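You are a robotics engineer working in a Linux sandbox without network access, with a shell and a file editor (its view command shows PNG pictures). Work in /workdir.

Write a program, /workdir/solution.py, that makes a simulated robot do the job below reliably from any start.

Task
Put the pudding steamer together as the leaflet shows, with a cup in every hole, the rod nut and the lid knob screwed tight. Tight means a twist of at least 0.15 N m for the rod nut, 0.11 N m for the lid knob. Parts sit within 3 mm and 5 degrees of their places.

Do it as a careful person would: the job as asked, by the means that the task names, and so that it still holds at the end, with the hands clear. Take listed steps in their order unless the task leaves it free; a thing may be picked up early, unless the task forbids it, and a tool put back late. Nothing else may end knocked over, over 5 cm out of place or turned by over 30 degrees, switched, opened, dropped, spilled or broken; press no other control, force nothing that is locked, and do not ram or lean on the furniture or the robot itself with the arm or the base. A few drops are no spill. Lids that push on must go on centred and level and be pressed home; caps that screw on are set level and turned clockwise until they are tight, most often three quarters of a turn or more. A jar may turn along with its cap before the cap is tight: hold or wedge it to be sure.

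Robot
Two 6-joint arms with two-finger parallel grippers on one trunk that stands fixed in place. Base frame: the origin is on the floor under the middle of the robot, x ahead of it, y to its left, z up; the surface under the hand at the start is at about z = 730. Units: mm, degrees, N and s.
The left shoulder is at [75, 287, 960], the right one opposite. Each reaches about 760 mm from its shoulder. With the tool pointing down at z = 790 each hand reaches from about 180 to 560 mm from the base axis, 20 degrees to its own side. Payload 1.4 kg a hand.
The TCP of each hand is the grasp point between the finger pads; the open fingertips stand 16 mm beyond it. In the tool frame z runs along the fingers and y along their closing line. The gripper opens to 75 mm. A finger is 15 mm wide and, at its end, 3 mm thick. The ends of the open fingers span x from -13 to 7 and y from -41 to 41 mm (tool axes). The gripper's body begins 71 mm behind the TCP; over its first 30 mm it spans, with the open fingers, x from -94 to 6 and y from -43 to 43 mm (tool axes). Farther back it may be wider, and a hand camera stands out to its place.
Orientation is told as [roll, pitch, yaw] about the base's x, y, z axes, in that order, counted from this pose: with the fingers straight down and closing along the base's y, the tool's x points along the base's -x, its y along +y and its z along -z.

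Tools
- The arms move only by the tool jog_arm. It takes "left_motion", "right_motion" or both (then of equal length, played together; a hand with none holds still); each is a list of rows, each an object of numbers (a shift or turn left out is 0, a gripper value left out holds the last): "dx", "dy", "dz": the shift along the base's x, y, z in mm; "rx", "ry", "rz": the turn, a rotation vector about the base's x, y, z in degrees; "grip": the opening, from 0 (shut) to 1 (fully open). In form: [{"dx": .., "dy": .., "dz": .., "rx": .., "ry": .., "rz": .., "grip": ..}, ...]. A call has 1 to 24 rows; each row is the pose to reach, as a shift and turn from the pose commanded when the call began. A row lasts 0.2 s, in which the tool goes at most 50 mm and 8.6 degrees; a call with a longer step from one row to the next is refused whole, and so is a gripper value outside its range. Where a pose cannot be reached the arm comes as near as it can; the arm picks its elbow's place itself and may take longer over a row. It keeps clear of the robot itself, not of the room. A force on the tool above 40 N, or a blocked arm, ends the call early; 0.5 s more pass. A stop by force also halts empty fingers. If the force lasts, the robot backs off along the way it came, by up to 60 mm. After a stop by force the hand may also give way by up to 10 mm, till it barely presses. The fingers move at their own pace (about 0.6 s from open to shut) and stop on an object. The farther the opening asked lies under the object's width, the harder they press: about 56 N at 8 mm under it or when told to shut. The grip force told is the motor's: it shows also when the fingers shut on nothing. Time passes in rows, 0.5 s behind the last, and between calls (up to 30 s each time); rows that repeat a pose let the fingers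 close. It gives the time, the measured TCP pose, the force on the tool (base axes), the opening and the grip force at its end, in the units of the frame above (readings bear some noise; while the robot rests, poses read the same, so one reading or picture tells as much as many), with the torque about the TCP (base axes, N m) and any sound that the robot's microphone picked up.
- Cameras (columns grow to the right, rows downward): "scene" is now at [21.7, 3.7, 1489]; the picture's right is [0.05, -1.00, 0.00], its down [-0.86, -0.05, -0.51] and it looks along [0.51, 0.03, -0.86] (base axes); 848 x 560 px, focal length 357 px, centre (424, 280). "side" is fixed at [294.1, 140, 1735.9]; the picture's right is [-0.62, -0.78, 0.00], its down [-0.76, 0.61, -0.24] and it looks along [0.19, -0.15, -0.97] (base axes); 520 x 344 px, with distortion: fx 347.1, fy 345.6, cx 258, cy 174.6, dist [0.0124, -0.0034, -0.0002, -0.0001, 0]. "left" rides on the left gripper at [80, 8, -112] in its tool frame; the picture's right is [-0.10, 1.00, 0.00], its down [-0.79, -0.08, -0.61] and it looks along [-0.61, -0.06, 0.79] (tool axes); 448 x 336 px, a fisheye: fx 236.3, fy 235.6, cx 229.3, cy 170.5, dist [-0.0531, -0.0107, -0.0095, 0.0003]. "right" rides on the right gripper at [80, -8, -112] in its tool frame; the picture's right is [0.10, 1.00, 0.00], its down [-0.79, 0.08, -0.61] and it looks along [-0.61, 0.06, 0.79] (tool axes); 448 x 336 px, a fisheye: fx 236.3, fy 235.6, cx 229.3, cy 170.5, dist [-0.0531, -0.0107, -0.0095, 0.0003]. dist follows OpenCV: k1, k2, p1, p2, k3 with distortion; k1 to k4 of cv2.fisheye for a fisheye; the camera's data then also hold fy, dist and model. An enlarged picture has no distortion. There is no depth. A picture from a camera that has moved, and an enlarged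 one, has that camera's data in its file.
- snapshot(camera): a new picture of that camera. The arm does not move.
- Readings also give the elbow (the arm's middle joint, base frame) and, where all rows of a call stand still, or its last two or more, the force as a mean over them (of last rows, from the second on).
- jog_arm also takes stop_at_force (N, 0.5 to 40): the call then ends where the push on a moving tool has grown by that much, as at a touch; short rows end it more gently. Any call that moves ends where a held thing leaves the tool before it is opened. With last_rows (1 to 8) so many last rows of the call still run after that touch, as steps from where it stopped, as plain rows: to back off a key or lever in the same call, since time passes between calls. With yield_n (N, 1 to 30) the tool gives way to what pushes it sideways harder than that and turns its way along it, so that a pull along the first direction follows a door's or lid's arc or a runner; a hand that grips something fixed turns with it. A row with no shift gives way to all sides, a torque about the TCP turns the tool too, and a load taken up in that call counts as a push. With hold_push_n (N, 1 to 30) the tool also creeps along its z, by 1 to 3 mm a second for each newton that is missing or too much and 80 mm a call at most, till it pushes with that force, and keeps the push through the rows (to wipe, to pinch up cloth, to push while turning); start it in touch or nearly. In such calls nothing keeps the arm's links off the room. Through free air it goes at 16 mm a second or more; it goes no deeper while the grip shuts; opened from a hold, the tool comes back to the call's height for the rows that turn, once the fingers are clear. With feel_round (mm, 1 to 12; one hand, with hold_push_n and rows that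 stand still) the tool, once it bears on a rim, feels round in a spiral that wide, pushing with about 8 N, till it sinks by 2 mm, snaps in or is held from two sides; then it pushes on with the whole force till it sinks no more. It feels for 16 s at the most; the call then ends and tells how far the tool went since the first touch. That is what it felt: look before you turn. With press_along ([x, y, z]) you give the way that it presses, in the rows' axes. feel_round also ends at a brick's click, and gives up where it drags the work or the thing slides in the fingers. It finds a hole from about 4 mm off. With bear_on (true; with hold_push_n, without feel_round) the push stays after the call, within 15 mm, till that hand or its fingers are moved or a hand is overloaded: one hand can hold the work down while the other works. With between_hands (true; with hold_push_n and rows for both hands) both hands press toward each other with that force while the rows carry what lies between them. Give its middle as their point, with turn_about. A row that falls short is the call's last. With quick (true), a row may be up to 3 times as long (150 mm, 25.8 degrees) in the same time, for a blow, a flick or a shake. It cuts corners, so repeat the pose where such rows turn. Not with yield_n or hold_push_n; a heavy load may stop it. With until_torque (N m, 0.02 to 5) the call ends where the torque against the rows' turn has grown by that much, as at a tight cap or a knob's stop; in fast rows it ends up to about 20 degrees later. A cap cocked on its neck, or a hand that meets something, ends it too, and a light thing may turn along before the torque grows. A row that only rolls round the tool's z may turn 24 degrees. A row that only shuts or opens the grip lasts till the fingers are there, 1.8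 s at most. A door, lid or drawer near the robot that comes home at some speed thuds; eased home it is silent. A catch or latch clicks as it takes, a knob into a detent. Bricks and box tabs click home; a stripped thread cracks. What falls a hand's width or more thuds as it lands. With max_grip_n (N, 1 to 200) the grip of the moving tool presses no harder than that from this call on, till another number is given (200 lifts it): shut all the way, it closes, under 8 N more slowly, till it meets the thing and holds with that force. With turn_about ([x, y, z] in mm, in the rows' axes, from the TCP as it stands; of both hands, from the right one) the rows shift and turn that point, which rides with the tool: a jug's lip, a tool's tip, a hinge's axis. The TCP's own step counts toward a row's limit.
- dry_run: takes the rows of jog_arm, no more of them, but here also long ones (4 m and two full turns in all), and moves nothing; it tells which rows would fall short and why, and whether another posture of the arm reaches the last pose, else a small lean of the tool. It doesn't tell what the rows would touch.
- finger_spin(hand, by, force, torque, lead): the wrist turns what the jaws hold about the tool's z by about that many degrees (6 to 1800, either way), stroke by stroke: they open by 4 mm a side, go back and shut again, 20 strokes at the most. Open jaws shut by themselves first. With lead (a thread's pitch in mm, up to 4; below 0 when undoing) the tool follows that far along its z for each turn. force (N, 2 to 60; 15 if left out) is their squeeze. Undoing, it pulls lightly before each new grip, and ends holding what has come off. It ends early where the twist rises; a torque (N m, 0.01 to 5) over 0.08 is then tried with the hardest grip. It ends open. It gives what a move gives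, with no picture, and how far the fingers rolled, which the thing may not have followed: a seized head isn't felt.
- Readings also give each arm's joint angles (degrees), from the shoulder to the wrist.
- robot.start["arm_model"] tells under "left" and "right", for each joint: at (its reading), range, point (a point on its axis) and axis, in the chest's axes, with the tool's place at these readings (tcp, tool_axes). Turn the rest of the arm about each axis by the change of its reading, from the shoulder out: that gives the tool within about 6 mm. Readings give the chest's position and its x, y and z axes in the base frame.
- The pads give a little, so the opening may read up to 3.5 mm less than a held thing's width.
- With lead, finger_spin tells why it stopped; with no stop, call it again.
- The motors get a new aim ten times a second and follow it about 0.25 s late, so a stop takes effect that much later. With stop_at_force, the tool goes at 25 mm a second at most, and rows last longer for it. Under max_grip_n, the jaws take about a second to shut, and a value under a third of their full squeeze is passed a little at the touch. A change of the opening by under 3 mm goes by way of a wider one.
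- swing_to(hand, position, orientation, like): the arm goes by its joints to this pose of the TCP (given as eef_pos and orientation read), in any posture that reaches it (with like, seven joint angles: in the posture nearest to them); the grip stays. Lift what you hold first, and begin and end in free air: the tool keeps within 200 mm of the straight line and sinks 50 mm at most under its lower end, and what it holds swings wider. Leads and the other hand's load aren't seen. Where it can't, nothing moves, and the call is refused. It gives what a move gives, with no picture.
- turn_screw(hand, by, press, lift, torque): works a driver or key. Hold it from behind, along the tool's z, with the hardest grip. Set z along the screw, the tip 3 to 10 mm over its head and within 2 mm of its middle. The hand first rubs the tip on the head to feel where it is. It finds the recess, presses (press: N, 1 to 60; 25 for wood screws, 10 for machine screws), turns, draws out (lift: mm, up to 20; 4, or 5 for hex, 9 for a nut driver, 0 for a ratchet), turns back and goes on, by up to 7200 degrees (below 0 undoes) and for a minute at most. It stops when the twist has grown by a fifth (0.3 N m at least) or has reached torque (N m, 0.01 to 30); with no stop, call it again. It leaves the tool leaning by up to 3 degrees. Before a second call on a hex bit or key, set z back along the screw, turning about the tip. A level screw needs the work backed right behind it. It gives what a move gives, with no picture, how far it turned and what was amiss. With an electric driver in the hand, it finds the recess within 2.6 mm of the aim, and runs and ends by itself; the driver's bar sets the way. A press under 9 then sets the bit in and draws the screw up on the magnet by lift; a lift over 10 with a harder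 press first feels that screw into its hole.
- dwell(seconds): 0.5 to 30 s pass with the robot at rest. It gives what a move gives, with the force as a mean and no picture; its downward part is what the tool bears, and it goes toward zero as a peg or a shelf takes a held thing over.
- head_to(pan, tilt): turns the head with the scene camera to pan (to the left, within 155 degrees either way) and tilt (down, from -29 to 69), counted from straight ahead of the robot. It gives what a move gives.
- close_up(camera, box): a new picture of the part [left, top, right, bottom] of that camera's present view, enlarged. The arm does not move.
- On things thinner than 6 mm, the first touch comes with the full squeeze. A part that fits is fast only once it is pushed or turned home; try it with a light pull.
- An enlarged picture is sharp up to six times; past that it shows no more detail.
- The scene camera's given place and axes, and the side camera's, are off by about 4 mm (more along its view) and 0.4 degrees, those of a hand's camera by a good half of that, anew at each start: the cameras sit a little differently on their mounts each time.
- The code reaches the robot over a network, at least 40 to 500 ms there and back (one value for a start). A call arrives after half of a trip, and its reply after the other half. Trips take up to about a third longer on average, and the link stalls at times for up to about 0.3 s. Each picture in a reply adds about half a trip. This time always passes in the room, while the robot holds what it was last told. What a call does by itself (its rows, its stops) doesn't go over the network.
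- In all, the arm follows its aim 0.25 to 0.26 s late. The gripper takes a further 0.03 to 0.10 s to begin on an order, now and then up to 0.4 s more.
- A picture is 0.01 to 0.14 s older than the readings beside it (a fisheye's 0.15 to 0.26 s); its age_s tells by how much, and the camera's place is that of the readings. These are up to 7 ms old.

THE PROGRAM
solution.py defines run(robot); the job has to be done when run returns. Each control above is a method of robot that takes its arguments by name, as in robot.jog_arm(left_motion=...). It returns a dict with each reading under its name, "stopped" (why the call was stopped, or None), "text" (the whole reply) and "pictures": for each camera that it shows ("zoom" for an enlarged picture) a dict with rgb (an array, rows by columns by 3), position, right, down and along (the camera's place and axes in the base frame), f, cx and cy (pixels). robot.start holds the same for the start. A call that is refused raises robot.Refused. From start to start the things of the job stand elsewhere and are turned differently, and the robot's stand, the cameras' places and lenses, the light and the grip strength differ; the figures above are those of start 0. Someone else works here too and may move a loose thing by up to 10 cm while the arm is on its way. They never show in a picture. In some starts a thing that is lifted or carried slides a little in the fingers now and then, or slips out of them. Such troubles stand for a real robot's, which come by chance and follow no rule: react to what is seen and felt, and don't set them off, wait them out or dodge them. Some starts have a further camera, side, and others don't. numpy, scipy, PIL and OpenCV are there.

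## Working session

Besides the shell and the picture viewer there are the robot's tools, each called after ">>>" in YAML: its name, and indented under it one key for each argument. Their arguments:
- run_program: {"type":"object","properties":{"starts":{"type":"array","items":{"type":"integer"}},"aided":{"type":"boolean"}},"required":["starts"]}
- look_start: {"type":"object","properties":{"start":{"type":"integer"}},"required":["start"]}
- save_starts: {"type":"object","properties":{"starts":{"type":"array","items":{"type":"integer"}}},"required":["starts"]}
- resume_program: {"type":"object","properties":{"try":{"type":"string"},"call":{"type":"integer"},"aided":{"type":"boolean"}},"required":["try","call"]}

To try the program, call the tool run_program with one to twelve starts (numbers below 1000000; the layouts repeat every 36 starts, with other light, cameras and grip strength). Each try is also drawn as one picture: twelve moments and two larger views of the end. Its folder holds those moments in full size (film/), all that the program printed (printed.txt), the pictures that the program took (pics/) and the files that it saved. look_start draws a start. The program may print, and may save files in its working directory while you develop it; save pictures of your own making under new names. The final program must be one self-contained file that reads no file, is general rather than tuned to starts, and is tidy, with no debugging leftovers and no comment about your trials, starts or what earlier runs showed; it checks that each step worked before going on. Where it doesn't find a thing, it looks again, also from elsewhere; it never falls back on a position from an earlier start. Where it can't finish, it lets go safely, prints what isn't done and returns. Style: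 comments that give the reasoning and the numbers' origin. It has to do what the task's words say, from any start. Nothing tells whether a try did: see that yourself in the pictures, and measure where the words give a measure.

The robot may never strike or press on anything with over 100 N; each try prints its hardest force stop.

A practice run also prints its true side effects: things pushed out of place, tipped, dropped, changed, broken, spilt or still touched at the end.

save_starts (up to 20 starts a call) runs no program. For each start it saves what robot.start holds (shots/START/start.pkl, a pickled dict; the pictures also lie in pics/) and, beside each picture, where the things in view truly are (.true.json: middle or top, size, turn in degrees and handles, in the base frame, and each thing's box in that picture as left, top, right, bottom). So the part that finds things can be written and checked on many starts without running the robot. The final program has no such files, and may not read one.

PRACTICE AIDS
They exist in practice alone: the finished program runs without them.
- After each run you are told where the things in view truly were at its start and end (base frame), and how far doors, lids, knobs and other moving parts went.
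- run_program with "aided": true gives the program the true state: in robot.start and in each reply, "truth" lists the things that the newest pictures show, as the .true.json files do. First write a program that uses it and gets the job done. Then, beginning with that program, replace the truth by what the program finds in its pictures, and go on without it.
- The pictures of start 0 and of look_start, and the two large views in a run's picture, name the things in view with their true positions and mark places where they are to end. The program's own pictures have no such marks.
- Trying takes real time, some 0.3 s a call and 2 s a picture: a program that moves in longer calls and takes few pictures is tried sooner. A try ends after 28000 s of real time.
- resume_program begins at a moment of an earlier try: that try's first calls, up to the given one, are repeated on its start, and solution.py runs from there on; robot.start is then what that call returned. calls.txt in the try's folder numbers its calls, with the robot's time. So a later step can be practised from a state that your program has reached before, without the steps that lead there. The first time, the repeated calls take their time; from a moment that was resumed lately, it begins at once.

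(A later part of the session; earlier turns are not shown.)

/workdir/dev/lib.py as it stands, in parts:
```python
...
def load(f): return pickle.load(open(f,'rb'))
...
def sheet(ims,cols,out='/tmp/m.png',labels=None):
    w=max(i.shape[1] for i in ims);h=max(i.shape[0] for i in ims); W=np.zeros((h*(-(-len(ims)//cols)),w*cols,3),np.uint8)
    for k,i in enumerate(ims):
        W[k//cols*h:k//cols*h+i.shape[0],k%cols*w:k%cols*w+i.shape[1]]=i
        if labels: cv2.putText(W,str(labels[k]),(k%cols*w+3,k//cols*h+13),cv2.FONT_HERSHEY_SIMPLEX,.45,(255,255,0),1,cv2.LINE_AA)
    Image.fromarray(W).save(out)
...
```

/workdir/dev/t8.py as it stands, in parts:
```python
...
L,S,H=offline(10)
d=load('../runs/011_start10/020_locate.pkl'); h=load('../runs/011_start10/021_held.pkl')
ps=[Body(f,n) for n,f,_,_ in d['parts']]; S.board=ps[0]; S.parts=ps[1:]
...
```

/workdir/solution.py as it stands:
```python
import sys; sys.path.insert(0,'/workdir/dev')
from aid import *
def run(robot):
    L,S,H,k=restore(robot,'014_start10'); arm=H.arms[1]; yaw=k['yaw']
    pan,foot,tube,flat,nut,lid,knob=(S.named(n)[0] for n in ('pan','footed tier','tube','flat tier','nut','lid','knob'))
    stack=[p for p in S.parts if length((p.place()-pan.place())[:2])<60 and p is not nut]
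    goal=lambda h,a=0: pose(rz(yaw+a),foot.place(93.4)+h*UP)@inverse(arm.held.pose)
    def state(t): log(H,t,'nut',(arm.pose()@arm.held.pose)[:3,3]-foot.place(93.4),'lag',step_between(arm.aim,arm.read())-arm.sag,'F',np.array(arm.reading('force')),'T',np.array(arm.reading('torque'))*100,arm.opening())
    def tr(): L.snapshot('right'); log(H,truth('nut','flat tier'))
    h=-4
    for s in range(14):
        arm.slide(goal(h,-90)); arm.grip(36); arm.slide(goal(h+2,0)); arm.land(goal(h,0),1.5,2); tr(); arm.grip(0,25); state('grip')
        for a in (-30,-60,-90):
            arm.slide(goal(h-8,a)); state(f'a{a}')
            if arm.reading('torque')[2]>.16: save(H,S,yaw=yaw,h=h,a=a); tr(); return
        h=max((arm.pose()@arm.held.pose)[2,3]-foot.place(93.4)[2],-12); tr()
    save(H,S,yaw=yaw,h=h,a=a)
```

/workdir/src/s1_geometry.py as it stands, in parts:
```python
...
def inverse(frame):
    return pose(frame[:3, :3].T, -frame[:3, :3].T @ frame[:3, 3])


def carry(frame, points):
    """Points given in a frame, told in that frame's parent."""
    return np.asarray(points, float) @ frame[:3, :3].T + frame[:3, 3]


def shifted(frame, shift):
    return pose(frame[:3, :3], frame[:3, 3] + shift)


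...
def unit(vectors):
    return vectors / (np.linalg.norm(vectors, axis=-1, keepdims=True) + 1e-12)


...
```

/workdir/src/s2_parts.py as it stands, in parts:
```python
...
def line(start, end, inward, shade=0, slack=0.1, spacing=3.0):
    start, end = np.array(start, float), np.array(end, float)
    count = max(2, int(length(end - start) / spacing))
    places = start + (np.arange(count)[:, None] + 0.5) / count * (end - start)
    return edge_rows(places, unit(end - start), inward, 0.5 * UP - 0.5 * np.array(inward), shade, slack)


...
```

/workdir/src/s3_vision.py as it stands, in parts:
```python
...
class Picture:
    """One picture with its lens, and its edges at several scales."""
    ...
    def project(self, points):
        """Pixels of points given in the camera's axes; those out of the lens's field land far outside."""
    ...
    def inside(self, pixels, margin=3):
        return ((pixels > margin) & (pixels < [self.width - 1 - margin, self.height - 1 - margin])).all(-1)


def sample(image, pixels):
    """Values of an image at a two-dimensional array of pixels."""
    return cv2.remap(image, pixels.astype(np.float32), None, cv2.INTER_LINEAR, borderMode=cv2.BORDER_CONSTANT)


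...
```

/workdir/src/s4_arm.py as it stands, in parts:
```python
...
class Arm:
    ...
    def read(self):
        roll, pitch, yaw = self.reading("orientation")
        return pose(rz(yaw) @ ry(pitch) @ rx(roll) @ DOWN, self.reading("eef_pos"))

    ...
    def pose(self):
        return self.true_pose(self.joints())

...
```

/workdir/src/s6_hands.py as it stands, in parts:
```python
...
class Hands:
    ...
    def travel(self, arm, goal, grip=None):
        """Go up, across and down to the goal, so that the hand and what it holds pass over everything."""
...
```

```bash
cd /workdir/runs/015* && pwd && grep -v _locate log.txt | cut -c1-250; tail -3 calls.txt; head -3 texts.txt | cut -c1-600
```

```text
/workdir/runs/015_start10
 411 [('flat tier', [491.0, -121.0, 819.0], -105.0, 0, [810.0, 827.0]), ('rod nut', [491.0, -121.0, 843.0], 109.0, 0, [834.0, 852.0])]
 412 grip nut [0.3 1.0 -3.1] lag [-0.2 0.6 -0.5 0.1 0.0 0.4] F [-4.1 0.0 0.4] T [-2.0 -9.0 2.0] 23.80
 413 a-30 nut [1.8 0.4 -3.7] lag [1.6 0.2 8.2 0.8 -0.9 0.8] F [-0.9 -0.4 3.7] T [-12.0 -3.0 3.0] 23.80
 414 a-60 nut [3.3 0.3 -4.1] lag [2.8 -0.1 7.8 1.4 -2.0 0.7] F [0.3 1.3 5.4] T [-26.0 1.0 2.0] 23.80
 415 a-90 nut [3.2 -1.1 -4.9] lag [2.4 -1.5 6.9 1.6 -2.9 0.8] F [-2.7 -0.5 2.8] T [-23.0 0.0 6.0] 23.80
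 416 [('flat tier', [491.0, -121.0, 819.0], -106.0, 1, [810.0, 828.0]), ('rod nut', [491.0, -121.0, 843.0], 17.0, 1, [834.0, 852.0])]
 421 [('flat tier', [491.0, -121.0, 819.0], -106.0, 0, [810.0, 827.0]), ('rod nut', [491.0, -121.0, 843.0], 17.0, 0, [834.0, 852.0])]
 422 grip nut [-0.0 -0.7 -5.9] lag [-0.7 -0.3 -0.3 -0.0 0.1 0.1] F [-1.5 -0.3 1.7] T [-6.0 -5.0 2.0] 24.40
 423 a-30 nut [0.9 -0.5 -6.1] lag [0.7 -0.7 6.8 0.9 -0.5 0.6] F [1.8 1.6 4.1] T [-19.0 -5.0 8.0] 24.40
 424 a-60 nut [1.0 -0.1 -7.3] lag [0.6 -0.5 5.5 1.5 -1.5 1.0] F [-2.9 0.1 4.0] T [-13.0 -6.0 1.0] 24.40
 425 a-90 nut [1.6 1.2 -7.4] lag [0.9 0.7 5.4 1.8 -2.5 0.9] F [1.5 0.2 2.8] T [-21.0 9.0 0.0] 24.40
 426 [('flat tier', [492.0, -121.0, 819.0], -106.0, 0, [810.0, 827.0]), ('rod nut', [491.0, -121.0, 842.0], -72.0, 0, [833.0, 851.0])]
 431 [('flat tier', [492.0, -121.0, 819.0], -106.0, 0, [810.0, 827.0]), ('rod nut', [491.0, -121.0, 842.0], -72.0, 0, [833.0, 851.0])]
 432 grip nut [0.4 -0.2 -6.6] lag [0.2 0.3 0.3 0.3 0.0 0.3] F [-1.3 0.8 0.5] T [-3.0 -2.0 2.0] 23.80
 433 a-30 nut [0.6 1.7 -6.8] lag [0.4 1.4 8.6 1.1 -0.9 0.8] F [1.9 -0.1 3.6] T [-13.0 -11.0 7.0] 23.80
 434 a-60 nut [1.6 1.5 -7.7] lag [1.2 1.1 7.7 1.7 -1.5 1.0] F [-3.2 -0.7 3.5] T [-27.0 -2.0 7.0] 23.80
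 435 a-90 nut [3.0 0.5 -8.3] lag [2.4 0.0 7.0 1.7 -2.5 0.8] F [-0.5 0.4 3.6] T [-14.0 6.0 1.0] 23.80
 436 [('flat tier', [492.0, -121.0, 819.0], -106.0, 0, [810.0, 827.0]), ('rod nut', [492.0, -121.0, 842.0], -164.0, 0, [833.0, 851.0])]
 441 [('flat tier', [491.0, -121.0, 819.0], -106.0, 0, [810.0, 827.0]), ('rod nut', [491.0, -121.0, 842.0], -165.0, 0, [833.0, 851.0])]
 442 grip nut [-0.6 -0.0 -8.4] lag [-0.7 -0.2 -0.7 -0.2 0.3 0.3] F [-1.8 -0.8 0.0] T [3.0 -5.0 -3.0] 24.40
 443 a-30 nut [-0.1 0.9 -9.0] lag [-0.2 0.7 7.3 0.9 -0.6 0.5] F [-0.1 -0.5 4.7] T [-5.0 1.0 6.0] 24.40
 444 a-60 nut [1.3 0.4 -9.3] lag [0.9 0.1 6.9 1.3 -1.5 1.0] F [-0.2 -0.6 4.2] T [-15.0 -7.0 2.0] 24.40
 445 a-90 nut [2.0 2.2 -9.6] lag [1.3 1.8 6.5 1.6 -2.7 1.3] F [2.3 0.8 5.0] T [-28.0 0.0 5.0] 24.40
 446 [('flat tier', [492.0, -120.0, 819.0], -107.0, 0, [810.0, 827.0]), ('rod nut', [492.0, -120.0, 842.0], 107.0, 0, [833.0, 851.0])]
 451 [('flat tier', [492.0, -120.0, 819.0], -107.0, 0, [810.0, 827.0]), ('rod nut', [492.0, -120.0, 842.0], 107.0, 0, [833.0, 851.0])]
 452 grip nut [-1.0 0.9 -14.0] lag [-0.6 0.8 -3.6 -0.2 0.2 0.2] F [-2.1 -0.5 -0.1] T [4.0 -4.0 8.0] 23.40
 453 a-30 nut [-0.1 -0.2 -14.5] lag [-0.2 -0.3 3.2 0.7 -0.3 0.8] F [0.7 1.2 3.0] T [-11.0 -4.0 -1.0] 23.40
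 454 a-60 nut [0.8 0.5 -15.1] lag [0.4 0.2 2.5 1.3 -1.3 0.7] F [-0.1 -0.6 1.5] T [-14.0 -3.0 2.0] 23.40
 455 a-90 nut [1.8 0.9 -15.6] lag [1.2 0.4 1.9 1.7 -2.4 0.7] F [0.4 0.6 1.7] T [-16.0 5.0 5.0] 23.40
 456 [('flat tier', [492.0, -121.0, 819.0], -108.0, 0, [810.0, 827.0]), ('rod nut', [491.0, -121.0, 841.0], 15.0, 0, [832.0, 851.0])]
 461 [('flat tier', [491.0, -120.0, 819.0], -102.0, 0, [810.0, 827.0]), ('rod nut', [491.0, -121.0, 841.0], 15.0, 0, [832.0, 850.0])]
 462 grip nut [-0.6 0.9 -13.0] lag [-1.1 1.3 -1.5 0.0 0.1 -0.0] F [3.5 0.4 2.9] T [0.0 3.0 5.0] 24.40
 463 a-30 nut [0.5 0.1 -13.9] lag [0.4 -0.1 6.1 0.8 -0.5 0.5] F [0.0 -0.1 4.8] T [-6.0 -7.0 -1.0] 24.40
 464 a-60 nut [1.0 0.7 -14.3] lag [0.5 0.3 5.6 1.6 -1.6 0.6] F [-0.3 0.2 4.0] T [-13.0 -7.0 2.0] 24.40
 465 a-90 nut [2.1 1.4 -15.0] lag [1.4 0.9 4.9 1.8 -2.7 0.6] F [-0.9 0.2 4.3] T [-17.0 5.0 0.0] 24.40
 466 [('flat tier', [492.0, -120.0, 819.0], -103.0, 0, [810.0, 827.0]), ('rod nut', [492.0, -120.0, 841.0], -74.0, 0, [832.0, 850.0])]
 471 [('flat tier', [491.0, -120.0, 819.0], -103.0, 0, [810.0, 827.0]), ('rod nut', [491.0, -121.0, 841.0], -74.0, 0, [832.0, 850.0])]
 472 grip nut [0.4 0.5 -12.8] lag [0.7 0.4 -0.5 0.1 -0.3 -0.1] F [-0.9 0.6 2.3] T [-7.0 -5.0 -2.0] 23.40
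 473 a-30 nut [1.3 1.0 -13.5] lag [1.1 0.7 6.5 1.2 -0.9 0.4] F [0.4 0.3 4.5] T [-9.0 3.0 4.0] 23.40
 474 a-60 nut [2.7 0.8 -14.1] lag [2.2 0.4 5.8 1.7 -1.8 0.6] F [-0.9 -1.0 3.3] T [-14.0 3.0 2.0] 23.40
 475 a-90 nut [3.6 1.4 -14.7] lag [2.8 0.9 5.1 1.9 -3.0 0.8] F [-1.1 0.1 4.4] T [-15.0 8.0 4.0] 23.40
 476 [('flat tier', [492.0, -120.0, 819.0], -104.0, 0, [810.0, 827.0]), ('rod nut', [492.0, -121.0, 841.0], -165.0, 0, [832.0, 850.0])]
 481 [('flat tier', [492.0, -120.0, 819.0], -101.0, 0, [810.0, 827.0]), ('rod nut', [492.0, -121.0, 841.0], -165.0, 0, [832.0, 850.0])]
 482 grip nut [0.8 0.7 -13.1] lag [0.2 -0.0 -1.0 0.0 -0.0 -0.0] F [-0.4 0.4 1.8] T [3.0 -3.0 -3.0] 24.10
 483 a-30 nut [1.7 0.7 -13.3] lag [1.6 0.5 6.7 0.9 -0.6 0.4] F [0.1 0.3 3.6] T [-12.0 -5.0 -1.0] 24.40
 484 a-60 nut [2.3 0.8 -13.9] lag [1.9 0.5 6.0 1.3 -1.6 0.6] F [-0.8 0.7 3.7] T [-15.0 -2.0 2.0] 24.40
 485 a-90 nut [3.4 0.7 -14.4] lag [2.6 0.2 5.4 1.8 -2.9 0.7] F [-0.8 0.3 3.3] T [-18.0 7.0 0.0] 24.40
 486 [('flat tier', [492.0, -120.0, 819.0], -101.0, 0, [810.0, 827.0]), ('rod nut', [492.0, -121.0, 840.0], 106.0, 0, [831.0, 849.0])]
 491 [('flat tier', [492.0, -121.0, 819.0], -103.0, 0, [810.0, 827.0]), ('rod nut', [491.0, -121.0, 840.0], 106.0, 0, [831.0, 849.0])]
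 492 grip nut [1.1 -1.1 -12.5] lag [1.2 -0.5 -0.3 -0.0 0.1 0.0] F [0.2 0.2 1.6] T [-9.0 -7.0 0.0] 23.40
 493 a-30 nut [1.0 0.1 -13.5] lag [0.8 -0.1 6.5 1.0 -0.8 0.7] F [-2.2 -0.8 3.1] T [-11.0 -5.0 2.0] 23.40
 494 a-60 nut [1.8 0.2 -13.9] lag [1.4 -0.2 6.0 1.6 -1.6 0.6] F [-0.3 -0.1 4.9] T [-17.0 2.0 4.0] 23.40
 495 a-90 nut [2.5 0.8 -14.5] lag [1.8 0.3 5.4 1.7 -2.7 0.8] F [-2.0 0.1 2.1] T [-22.0 4.0 3.0] 23.40
 496 [('flat tier', [492.0, -121.0, 819.0], -103.0, 0, [810.0, 827.0]), ('rod nut', [492.0, -121.0, 840.0], 15.0, 0, [831.0, 849.0])]
 501 [('flat tier', [491.0, -121.0, 819.0], -97.0, 0, [810.0, 827.0]), ('rod nut', [491.0, -121.0, 840.0], 14.0, 0, [831.0, 849.0])]
 502 grip nut [0.8 1.2 -12.5] lag [0.5 0.3 -0.3 0.0 0.1 0.3] F [-1.5 0.2 0.0] T [-6.0 -6.0 1.0] 24.40
 503 a-30 nut [1.7 0.7 -13.0] lag [1.6 0.4 7.0 1.1 -0.6 0.8] F [-0.9 -0.9 4.6] T [-9.0 -5.0 3.0] 24.40
 504 a-60 nut [3.1 0.3 -13.3] lag [2.6 -0.1 6.6 1.6 -2.0 0.7] F [0.0 0.6 4.2] T [-20.0 -6.0 2.0] 24.40
 505 a-90 nut [4.3 0.7 -13.6] lag [3.5 0.2 6.2 1.6 -3.0 0.6] F [0.8 -0.1 4.2] T [-17.0 9.0 5.0] 24.40
 506 [('flat tier', [491.0, -120.0, 819.0], -98.0, 0, [810.0, 827.0]), ('rod nut', [492.0, -121.0, 840.0], -75.0, 0, [831.0, 849.0])]
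 511 [('flat tier', [492.0, -121.0, 819.0], -99.0, 0, [810.0, 827.0]), ('rod nut', [492.0, -121.0, 840.0], -75.0, 0, [831.0, 849.0])]
 512 grip nut [0.4 -1.2 -15.0] lag [0.7 -0.7 -3.2 0.3 0.1 -0.0] F [-1.2 0.4 0.2] T [-5.0 -2.0 1.0] 23.40
 513 a-30 nut [0.8 0.1 -15.2] lag [0.6 -0.1 4.8 0.9 -0.7 0.5] F [0.1 0.5 4.7] T [-6.0 1.0 6.0] 23.40
 514 a-60 nut [1.6 0.8 -15.8] lag [1.2 0.4 4.1 1.4 -1.5 0.7] F [-0.7 -0.1 2.0] T [-20.0 -1.0 3.0] 23.40
 515 a-90 nut [2.7 2.0 -15.7] lag [2.0 1.5 4.2 1.8 -2.7 0.8] F [1.4 -0.4 3.3] T [-23.0 9.0 6.0] 23.40
 516 [('flat tier', [492.0, -121.0, 819.0], -100.0, 0, [810.0, 827.0]), ('rod nut', [492.0, -121.0, 840.0], -166.0, 0, [830.0, 849.0])]
 521 [('flat tier', [490.0, -122.0, 819.0], -95.0, 0, [810.0, 827.0]), ('rod nut', [491.0, -122.0, 839.0], -166.0, 0, [830.0, 848.0])]
 522 grip nut [0.3 0.4 -12.8] lag [-0.0 -0.0 -0.9 0.1 0.3 0.1] F [-2.6 -0.4 1.7] T [-2.0 -7.0 -3.0] 24.40
 523 a-30 nut [1.6 -0.6 -13.2] lag [1.5 -0.8 6.8 0.9 -0.5 0.5] F [-3.4 -0.5 3.3] T [-10.0 -1.0 -1.0] 24.40
 524 a-60 nut [2.8 -0.2 -13.5] lag [2.3 -0.6 6.4 1.5 -1.9 0.7] F [0.6 0.1 5.0] T [-16.0 1.0 8.0] 24.40
 525 a-90 nut [3.3 -0.7 -14.2] lag [2.6 -1.1 5.6 1.6 -2.6 0.7] F [-1.6 -0.3 3.3] T [-17.0 3.0 1.0] 24.40
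 526 [('flat tier', [491.0, -122.0, 819.0], -95.0, 0, [810.0, 827.0]), ('rod nut', [491.0, -122.0, 839.0], 105.0, 0, [830.0, 848.0])]
 531 [('flat tier', [489.0, -122.0, 819.0], -87.0, 2, [808.0, 829.0]), ('rod nut', [489.0, -123.0, 839.0], 105.0, 0, [830.0, 848.0])]
 532 grip nut [0.0 -0.8 -12.6] lag [-0.3 -0.4 0.2 0.0 0.3 -0.1] F [-0.7 0.0 0.5] T [3.0 -13.0 3.0] 23.40
 533 a-30 nut [-0.2 0.8 -13.6] lag [-0.3 0.6 6.4 0.9 -0.5 0.7] F [-2.4 -0.9 4.5] T [-10.0 -2.0 3.0] 23.40
 534 a-60 nut [1.4 -0.4 -13.8] lag [1.0 -0.6 6.1 1.0 -1.3 0.8] F [-1.3 0.0 4.5] T [-20.0 -4.0 4.0] 23.40
 535 a-90 nut [2.1 -0.8 -14.2] lag [1.4 -1.2 5.6 1.4 -2.4 0.6] F [-1.2 -0.5 4.8] T [-22.0 11.0 1.0] 23.40
 536 [('flat tier', [490.0, -122.0, 819.0], -87.0, 0, [810.0, 827.0]), ('rod nut', [490.0, -122.0, 839.0], 15.0, 0, [830.0, 848.0])]
 541 [('flat tier', [489.0, -123.0, 819.0], -88.0, 0, [810.0, 827.0]), ('rod nut', [489.0, -123.0, 839.0], 14.0, 0, [830.0, 848.0])]
 542 grip nut [-0.1 0.1 -12.6] lag [-0.2 0.1 -1.1 0.3 0.3 0.1] F [-1.1 -0.5 0.7] T [1.0 -9.0 -1.0] 24.40
 543 a-30 nut [1.0 -0.1 -13.1] lag [0.9 -0.3 6.9 0.9 -0.6 0.3] F [0.8 0.5 5.5] T [-1.0 3.0 1.0] 24.40
 544 a-60 nut [2.5 -0.6 -13.8] lag [2.0 -1.0 6.1 1.5 -1.8 0.7] F [-2.0 -0.7 5.4] T [-14.0 -3.0 3.0] 24.40
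 545 a-90 nut [2.7 -1.5 -14.3] lag [2.0 -1.9 5.5 1.4 -2.7 0.5] F [-0.4 -0.6 3.0] T [-20.0 10.0 6.0] 24.40
 546 [('flat tier', [489.0, -123.0, 819.0], -88.0, 0, [810.0, 827.0]), ('rod nut', [489.0, -123.0, 839.0], -75.0, 0, [830.0, 848.0])]
544 837.8 s jog_arm
545 839.6 s jog_arm
546 839.8 s snapshot
--- 406 right joints allow a turn about the tool's z of: [70.0, -170.0]
--- 407 right joints allow a turn about the tool's z of: [70.0, -170.0]
--- 408 right joints allow a turn about the tool's z of: [170.0, -70.0]
```

```bash
cd /workdir; cp solution.py dev/exp_nut2.py; python3 - <<'EOF'
s=open('/workdir/runs/013_start10/solution.py').read()
s=s.replace("H.travel(arm,shifted(tool,25*UP));","H.travel(arm,shifted(tool,25*UP)); print(L.readings['text'] if (L:=H.link) else '',[k for k in L.readings],arm.aim[:3,3]); sys.exit();")
open('/workdir/solution.py','w').write(s)
EOF
```

```text
(no output)
```

>>> resume_program:
  try: "012_start10"
  call: 315
  aided: true

```text
start 10: the program ran to its end; ended at 506 s after 19 calls; force stops 0; side effects: tier nut is still touched; picture: runs/016_start10/film.png
truly, at the start (base frame, mm): steamer pan middle [490.0, -120.0, 765.0], turned -90.0 degrees; footed tier middle [323.0, -110.0, 788.0], turned -90.0 degrees; spacer tube middle [322.0, -235.0, 762.0], turned 59.0 degrees; flat tier middle [490.0, -342.0, 750.0], turned -90.0 degrees; pudding cup middle [282.0, 163.0, 758.0], turned 90.0 degrees; pudding cup middle [282.0, 82.0, 758.0], turned 90.0 degrees; pudding cup middle [282.0, 1.0, 758.0], turned 90.0 degrees; pudding cup middle [344.0, 159.0, 758.0], turned -85.0 degrees; pudding cup middle [373.0, 90.0, 758.0], turned -179.0 degrees; pudding cup middle [363.0, 1.0, 758.0], turned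 90.0 degrees; domed lid middle [501.0, 83.0, 791.0], turned -97.0 degrees; rod nut middle [217.0, -326.0, 742.0], turned 79.0 degrees; lid knob middle [225.0, -219.0, 744.0], turned -11.0 degrees; steamer board middle [415.0, -120.0, 741.0], turned -90.0 degrees; green t-shirt middle [386.0, 340.0, 760.0], its own corners (two of the hem, then the upper outer ends) [[407.0, 385.0, 736.0], [373.0, 333.0, 761.0], [475.0, 429.0, 736.0], [303.0, 370.0, 735.0]], the middle of its top edge [483.0, 260.0, 737.0], 20% lying open; folded maroon t-shirt middle [435.0, -573.0, 761.0], turned -89.0 degrees
truly, at the end (base frame, mm): steamer pan middle [488.0, -122.0, 765.0], turned -90.0 degrees; footed tier middle [485.0, -123.0, 791.0], turned -104.0 degrees; flat tier middle [485.0, -122.0, 819.0], turned -100.0 degrees; pudding cup middle [461.0, -153.0, 809.0], turned 46.0 degrees; pudding cup middle [458.0, -152.0, 766.0], turned 50.0 degrees; pudding cup middle [526.0, -131.0, 766.0], turned 41.0 degrees; pudding cup middle [473.0, -85.0, 809.0], turned -101.0 degrees; pudding cup middle [526.0, -130.0, 809.0], turned 166.0 degrees; pudding cup middle [474.0, -84.0, 766.0], turned 93.0 degrees; domed lid middle [501.0, 83.0, 791.0], turned -97.0 degrees; rod nut middle [216.0, -325.0, 786.0], turned 79.0 degrees; lid knob middle [225.0, -219.0, 744.0], turned -11.0 degrees; steamer board middle [415.0, -120.0, 741.0], turned -90.0 degrees; green t-shirt middle [386.0, 340.0, 760.0], its own corners (two of the hem, then the upper outer ends) [[407.0, 385.0, 736.0], [373.0, 333.0, 761.0], [475.0, 429.0, 736.0], [303.0, 370.0, 735.0]], the middle of its top edge [483.0, 260.0, 737.0], 20% lying open; folded maroon t-shirt middle [435.0, -573.0, 761.0], turned -89.0 degrees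; folded grey t-shirt middle [443.0, -568.0, 740.0], turned -91.0 degrees
clock: 506.3
left_eef_pos: [231.3, 434.9, 998.0]
left_orientation: [0.8, 0.1, 5.5]
left_force: [-0.3, 0.9, 0.1]
left_torque: [0.0, -0.02, 0.03]
left_width: 55.4
left_gripper_force: 0.0
left_joint angles: [-32.4, -3.7, 0.0, 104.1, 79.3, 90.8, -26.9]
left_elbow: [63.1, 302.1, 1223.0]
right_eef_pos: [211.1, -320.8, 796.2]
right_orientation: [2.9, 1.8, -12.9]
right_force: [0.1, -0.3, -1.2]
right_torque: [0.02, 0.01, 0.02]
right_width: 24.4
right_gripper_force: 21.4
right_joint angles: [-11.5, 3.5, 0.0, 148.6, 29.6, 87.0, 1.4]
right_elbow: [95.9, -307.0, 1223.1]
right hand out of reach, approached as far as the arm can: row 2 (row 2: the arm would meet the robot's body; short by 11.0 mm and 0.0 degrees)
right joints allow a turn about the tool's z of: [80.0, -110.0]
chest position: [-0.0, 0.1, 959.9]
chest axes: [[1.0, 0.0, 0.0], [0.0, 1.0, 0.0], [0.0, 0.0, 1.0]]
head pan, tilt: [-0.1, 55.1] ['stopped', 'text', 'clock', 'left_eef_pos', 'left_orientation', 'left_force', 'left_torque', 'left_width', 'left_gripper_force', 'left_joint angles', 'left_elbow', 'right_eef_pos', 'right_orientation', 'right_force', 'right_torque', 'right_width', 'right_gripper_force', 'right_joint angles', 'right_elbow', 'right hand out of reach, approached as far as the arm can', "right joints allow a turn about the tool's z of", 'chest position', 'chest axes', 'head pan, tilt', 'truth', 'pictures'] [ 437.96 -309.69  743.72]
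```

```bash
cd /workdir/runs/016* && pwd && tail -4 calls.txt; cat texts.txt | cut -c1-600
```

```text
/workdir/runs/016_start10
331 504.7 s jog_arm
332 504.8 s snapshot
333 505.1 s close_up
334 506.3 s jog_arm
--- 316 right joints allow a turn about the tool's z of: [100.0, -100.0]
--- 321 right hand out of reach, approached as far as the arm can: row 9 (row 9: the arm would meet the robot's body; short by 3.0 mm and 2.0 degrees) | right joints allow a turn about the tool's z of: [130.0, -120.0]
--- 324 right joints allow a turn about the tool's z of: [100.0, -120.0]
--- 325 right joints allow a turn about the tool's z of: [80.0, -100.0]
--- 326 right joints allow a turn about the tool's z of: [80.0, -100.0]
--- 327 right joints allow a turn about the tool's z of: [70.0, 0.0]
--- 330 right joints allow a turn about the tool's z of: [80.0, 0.0]
--- 331 right joints allow a turn about the tool's z of: [80.0, -110.0]
--- 334 right hand out of reach, approached as far as the arm can: row 2 (row 2: the arm would meet the robot's body; short by 11.0 mm and 0.0 degrees) | right joints allow a turn about the tool's z of: [80.0, -110.0]
```

```bash
cd /workdir/dev && rm -f /tmp/m*.png; cat > t9.py <<'EOF'
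from lib import *
import glob
def top_view(pic,cam,frame,x0,x1,y0,y1,z,sc=5):
    x,y=np.meshgrid(np.arange(x0,x1,1/sc),np.arange(y1,y0,-1/sc))
    return sample(pic.rgb,pic.project(carry(inverse(cam)@frame,np.dstack([x,y,z+0*x]))))
def side_view(pic,cam,frame,x,y0,y1,z0,z1,sc=5):
    y,z=np.meshgrid(np.arange(y0,y1,1/sc),np.arange(z1,z0,-1/sc))
    return sample(pic.rgb,pic.project(carry(inverse(cam)@frame,np.dstack([x+0*y,y,z]))))
def grid(im,a0,a1,b0,b1,sc,step=10):
    im=im.copy()
    for a in range(int(np.ceil(a0/step)*step),a1,step): cv2.line(im,(int((a-a0)*sc),0),(int((a-a0)*sc),6),(255,255,0)); cv2.putText(im,str(a),(int((a-a0)*sc)-8,17),0,.35,(255,255,0))
    for b in range(int(np.ceil(b0/step)*step),b1,step): cv2.line(im,(0,int((b1-b)*sc)),(6,int((b1-b)*sc)),(255,255,0)); cv2.putText(im,str(b),(8,int((b1-b)*sc)+3),0,.35,(255,255,0))
    return im
ims=[]
for f,k in (('013_start10/008_locate',0),('013_start10/007_locate',0),('013_start10/006_locate',0)):
    d=load('../runs/'+f+'.pkl'); pan=pose(place=[488,-122,742]); im=side_view(Picture(d['pics'][k]),d['camfit'],pan,-18,-125,-55,0,70,6); ims.append(grid(np.clip(im*2.,0,255).astype(np.uint8),-125,-55,0,70,6))
d=load('../runs/011_start10/015_locate.pkl'); pan=pose(place=[490,-120,742])
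for z in (34,40): ims.append(grid(np.clip(top_view(Picture(d['pics'][1]),d['camfit'],pan,-35,35,-125,-55,z,6)*2.,0,255).astype(np.uint8),-35,35,-125,-55,6))
d=load('../runs/013_start10/010_locate.pkl'); ims.append(grid(side_view(Picture(d['pics'][1]),d['camfit'],np.eye(4),305,-335,-310,735,760,16),-335,-310,735,760,16,5))
sheet(ims,3)
EOF
python3 t9.py
```

```text
(no output)
```

View /tmp/m.png

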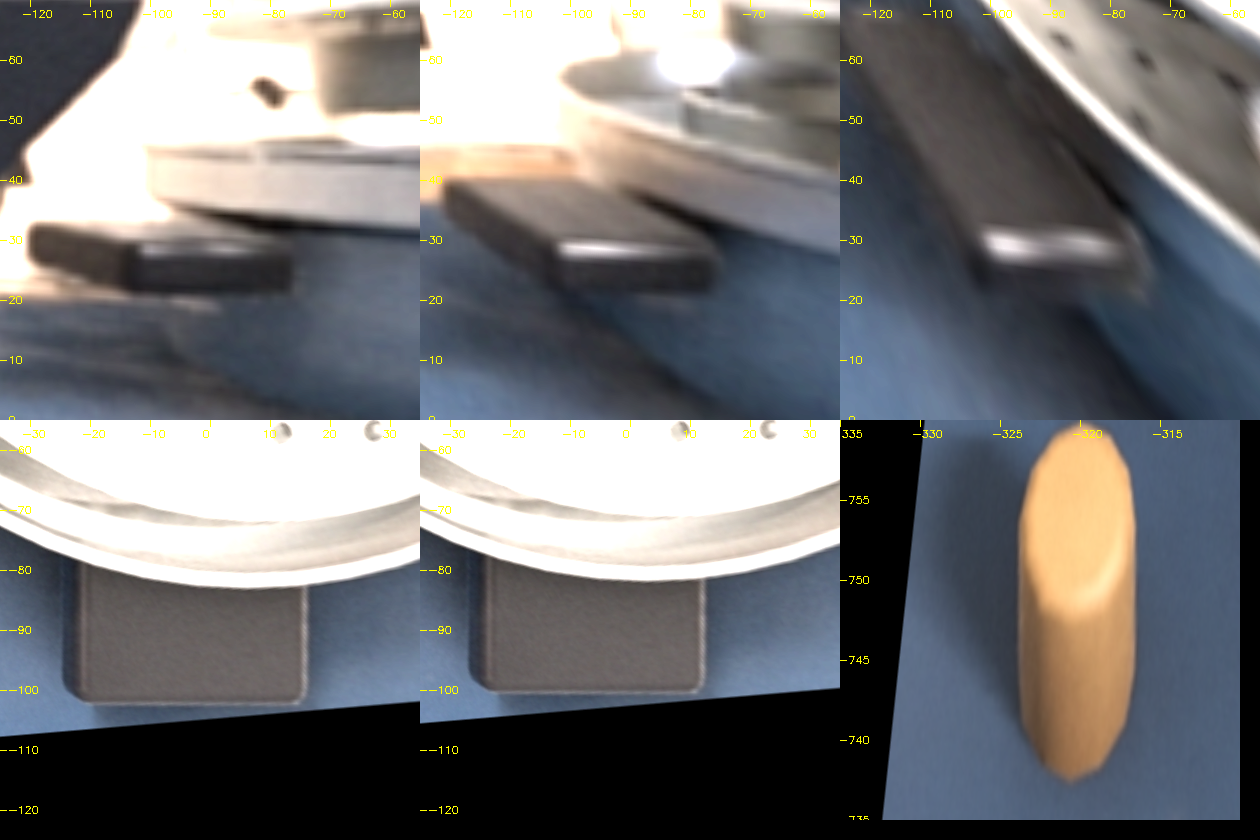

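```bash
cd /workdir/dev && rm -f /tmp/m*.png; cat > t10.py <<'EOF'
from lib import *
import glob
sh=SHAPES['cup']; R=np.arange(13,27.5,.1); Z=np.arange(-2,34,.25); acc=[]
ang=np.radians(np.arange(0,360,5)); out=np.c_[np.cos(ang),np.sin(ang),0*ang]
def hough(pic,cam,fr,screens):
    rr,zz=np.meshgrid(R,Z); P=rr[...,None,None]*out+zz[...,None,None]*UP; P=P.reshape(-1,len(ang),3); T=inverse(cam)@fr
    px=pic.project(carry(T,P)); tn=unit(pic.project(carry(T,P+.05*np.cross(UP,out)))-px); s=sample(pic.slopes,px)
    across=s[...,0]*-tn[...,1]+s[...,2]*tn[...,0]; along=s[...,0]*tn[...,0]+s[...,2]*tn[...,1]
    eye=carry(inverse(fr),cam[:3,3]); t=(31.3-P[...,2])/(eye[2]-P[...,2]); q=P+t[...,None]*(eye-P); vis=(np.hypot(q[...,0],q[...,1])<23.6)|(P[...,2]>30.3)
    m=np.clip(abs(across)-2*abs(along),0,8)*vis
    return m.sum(1).reshape(rr.shape),vis.sum(1).reshape(rr.shape)
A=0;N=0;k=0
for f in sorted(glob.glob('../runs/012_start10/*_locate.pkl')):
    d=load(f); 
    if len(d['pics'])<2: continue
    pic=Picture(d['pics'][1]); cam=d['camfit']
    for n,_,fr,_ in d['parts']:
        if n=='cup' and fr[2,3]<744 and pic.inside(pic.project(carry(inverse(cam)@fr,sh.edges[:40,PLACE]))).all():
            a,v=hough(pic,cam,fr,0); A=A+a; N=N+v; k+=1
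print(k); M=A/(N+10*k); im=cv2.applyColorMap(np.uint8(255*np.clip(M/M.max(),0,1)**.6),cv2.COLORMAP_INFERNO)[::-1,:,::-1]; im=cv2.resize(im,None,fx=6,fy=6,interpolation=0)
for r in range(13,28): cv2.putText(im,str(r),(int((r-13)*60)-5,12),0,.4,(0,255,0))
for z in range(0,34,2): cv2.putText(im,str(z),(0,int((34-z)*24)),0,.4,(0,255,0))
sheet([im],1)
from scipy.ndimage import maximum_filter
for i,j in zip(*np.nonzero((M==maximum_filter(M,7))&(M>.15*M.max()))): print(round(R[j],1),Z[i],round(M[i,j],2))
EOF
python3 t10.py
```

```text
12
15.4 1.0 4.6
20.4 21.0 4.73
23.9 21.25 2.53
27.2 28.5 1.1
23.8 31.25 5.01
25.6 31.25 6.01
24.8 32.25 6.25
```

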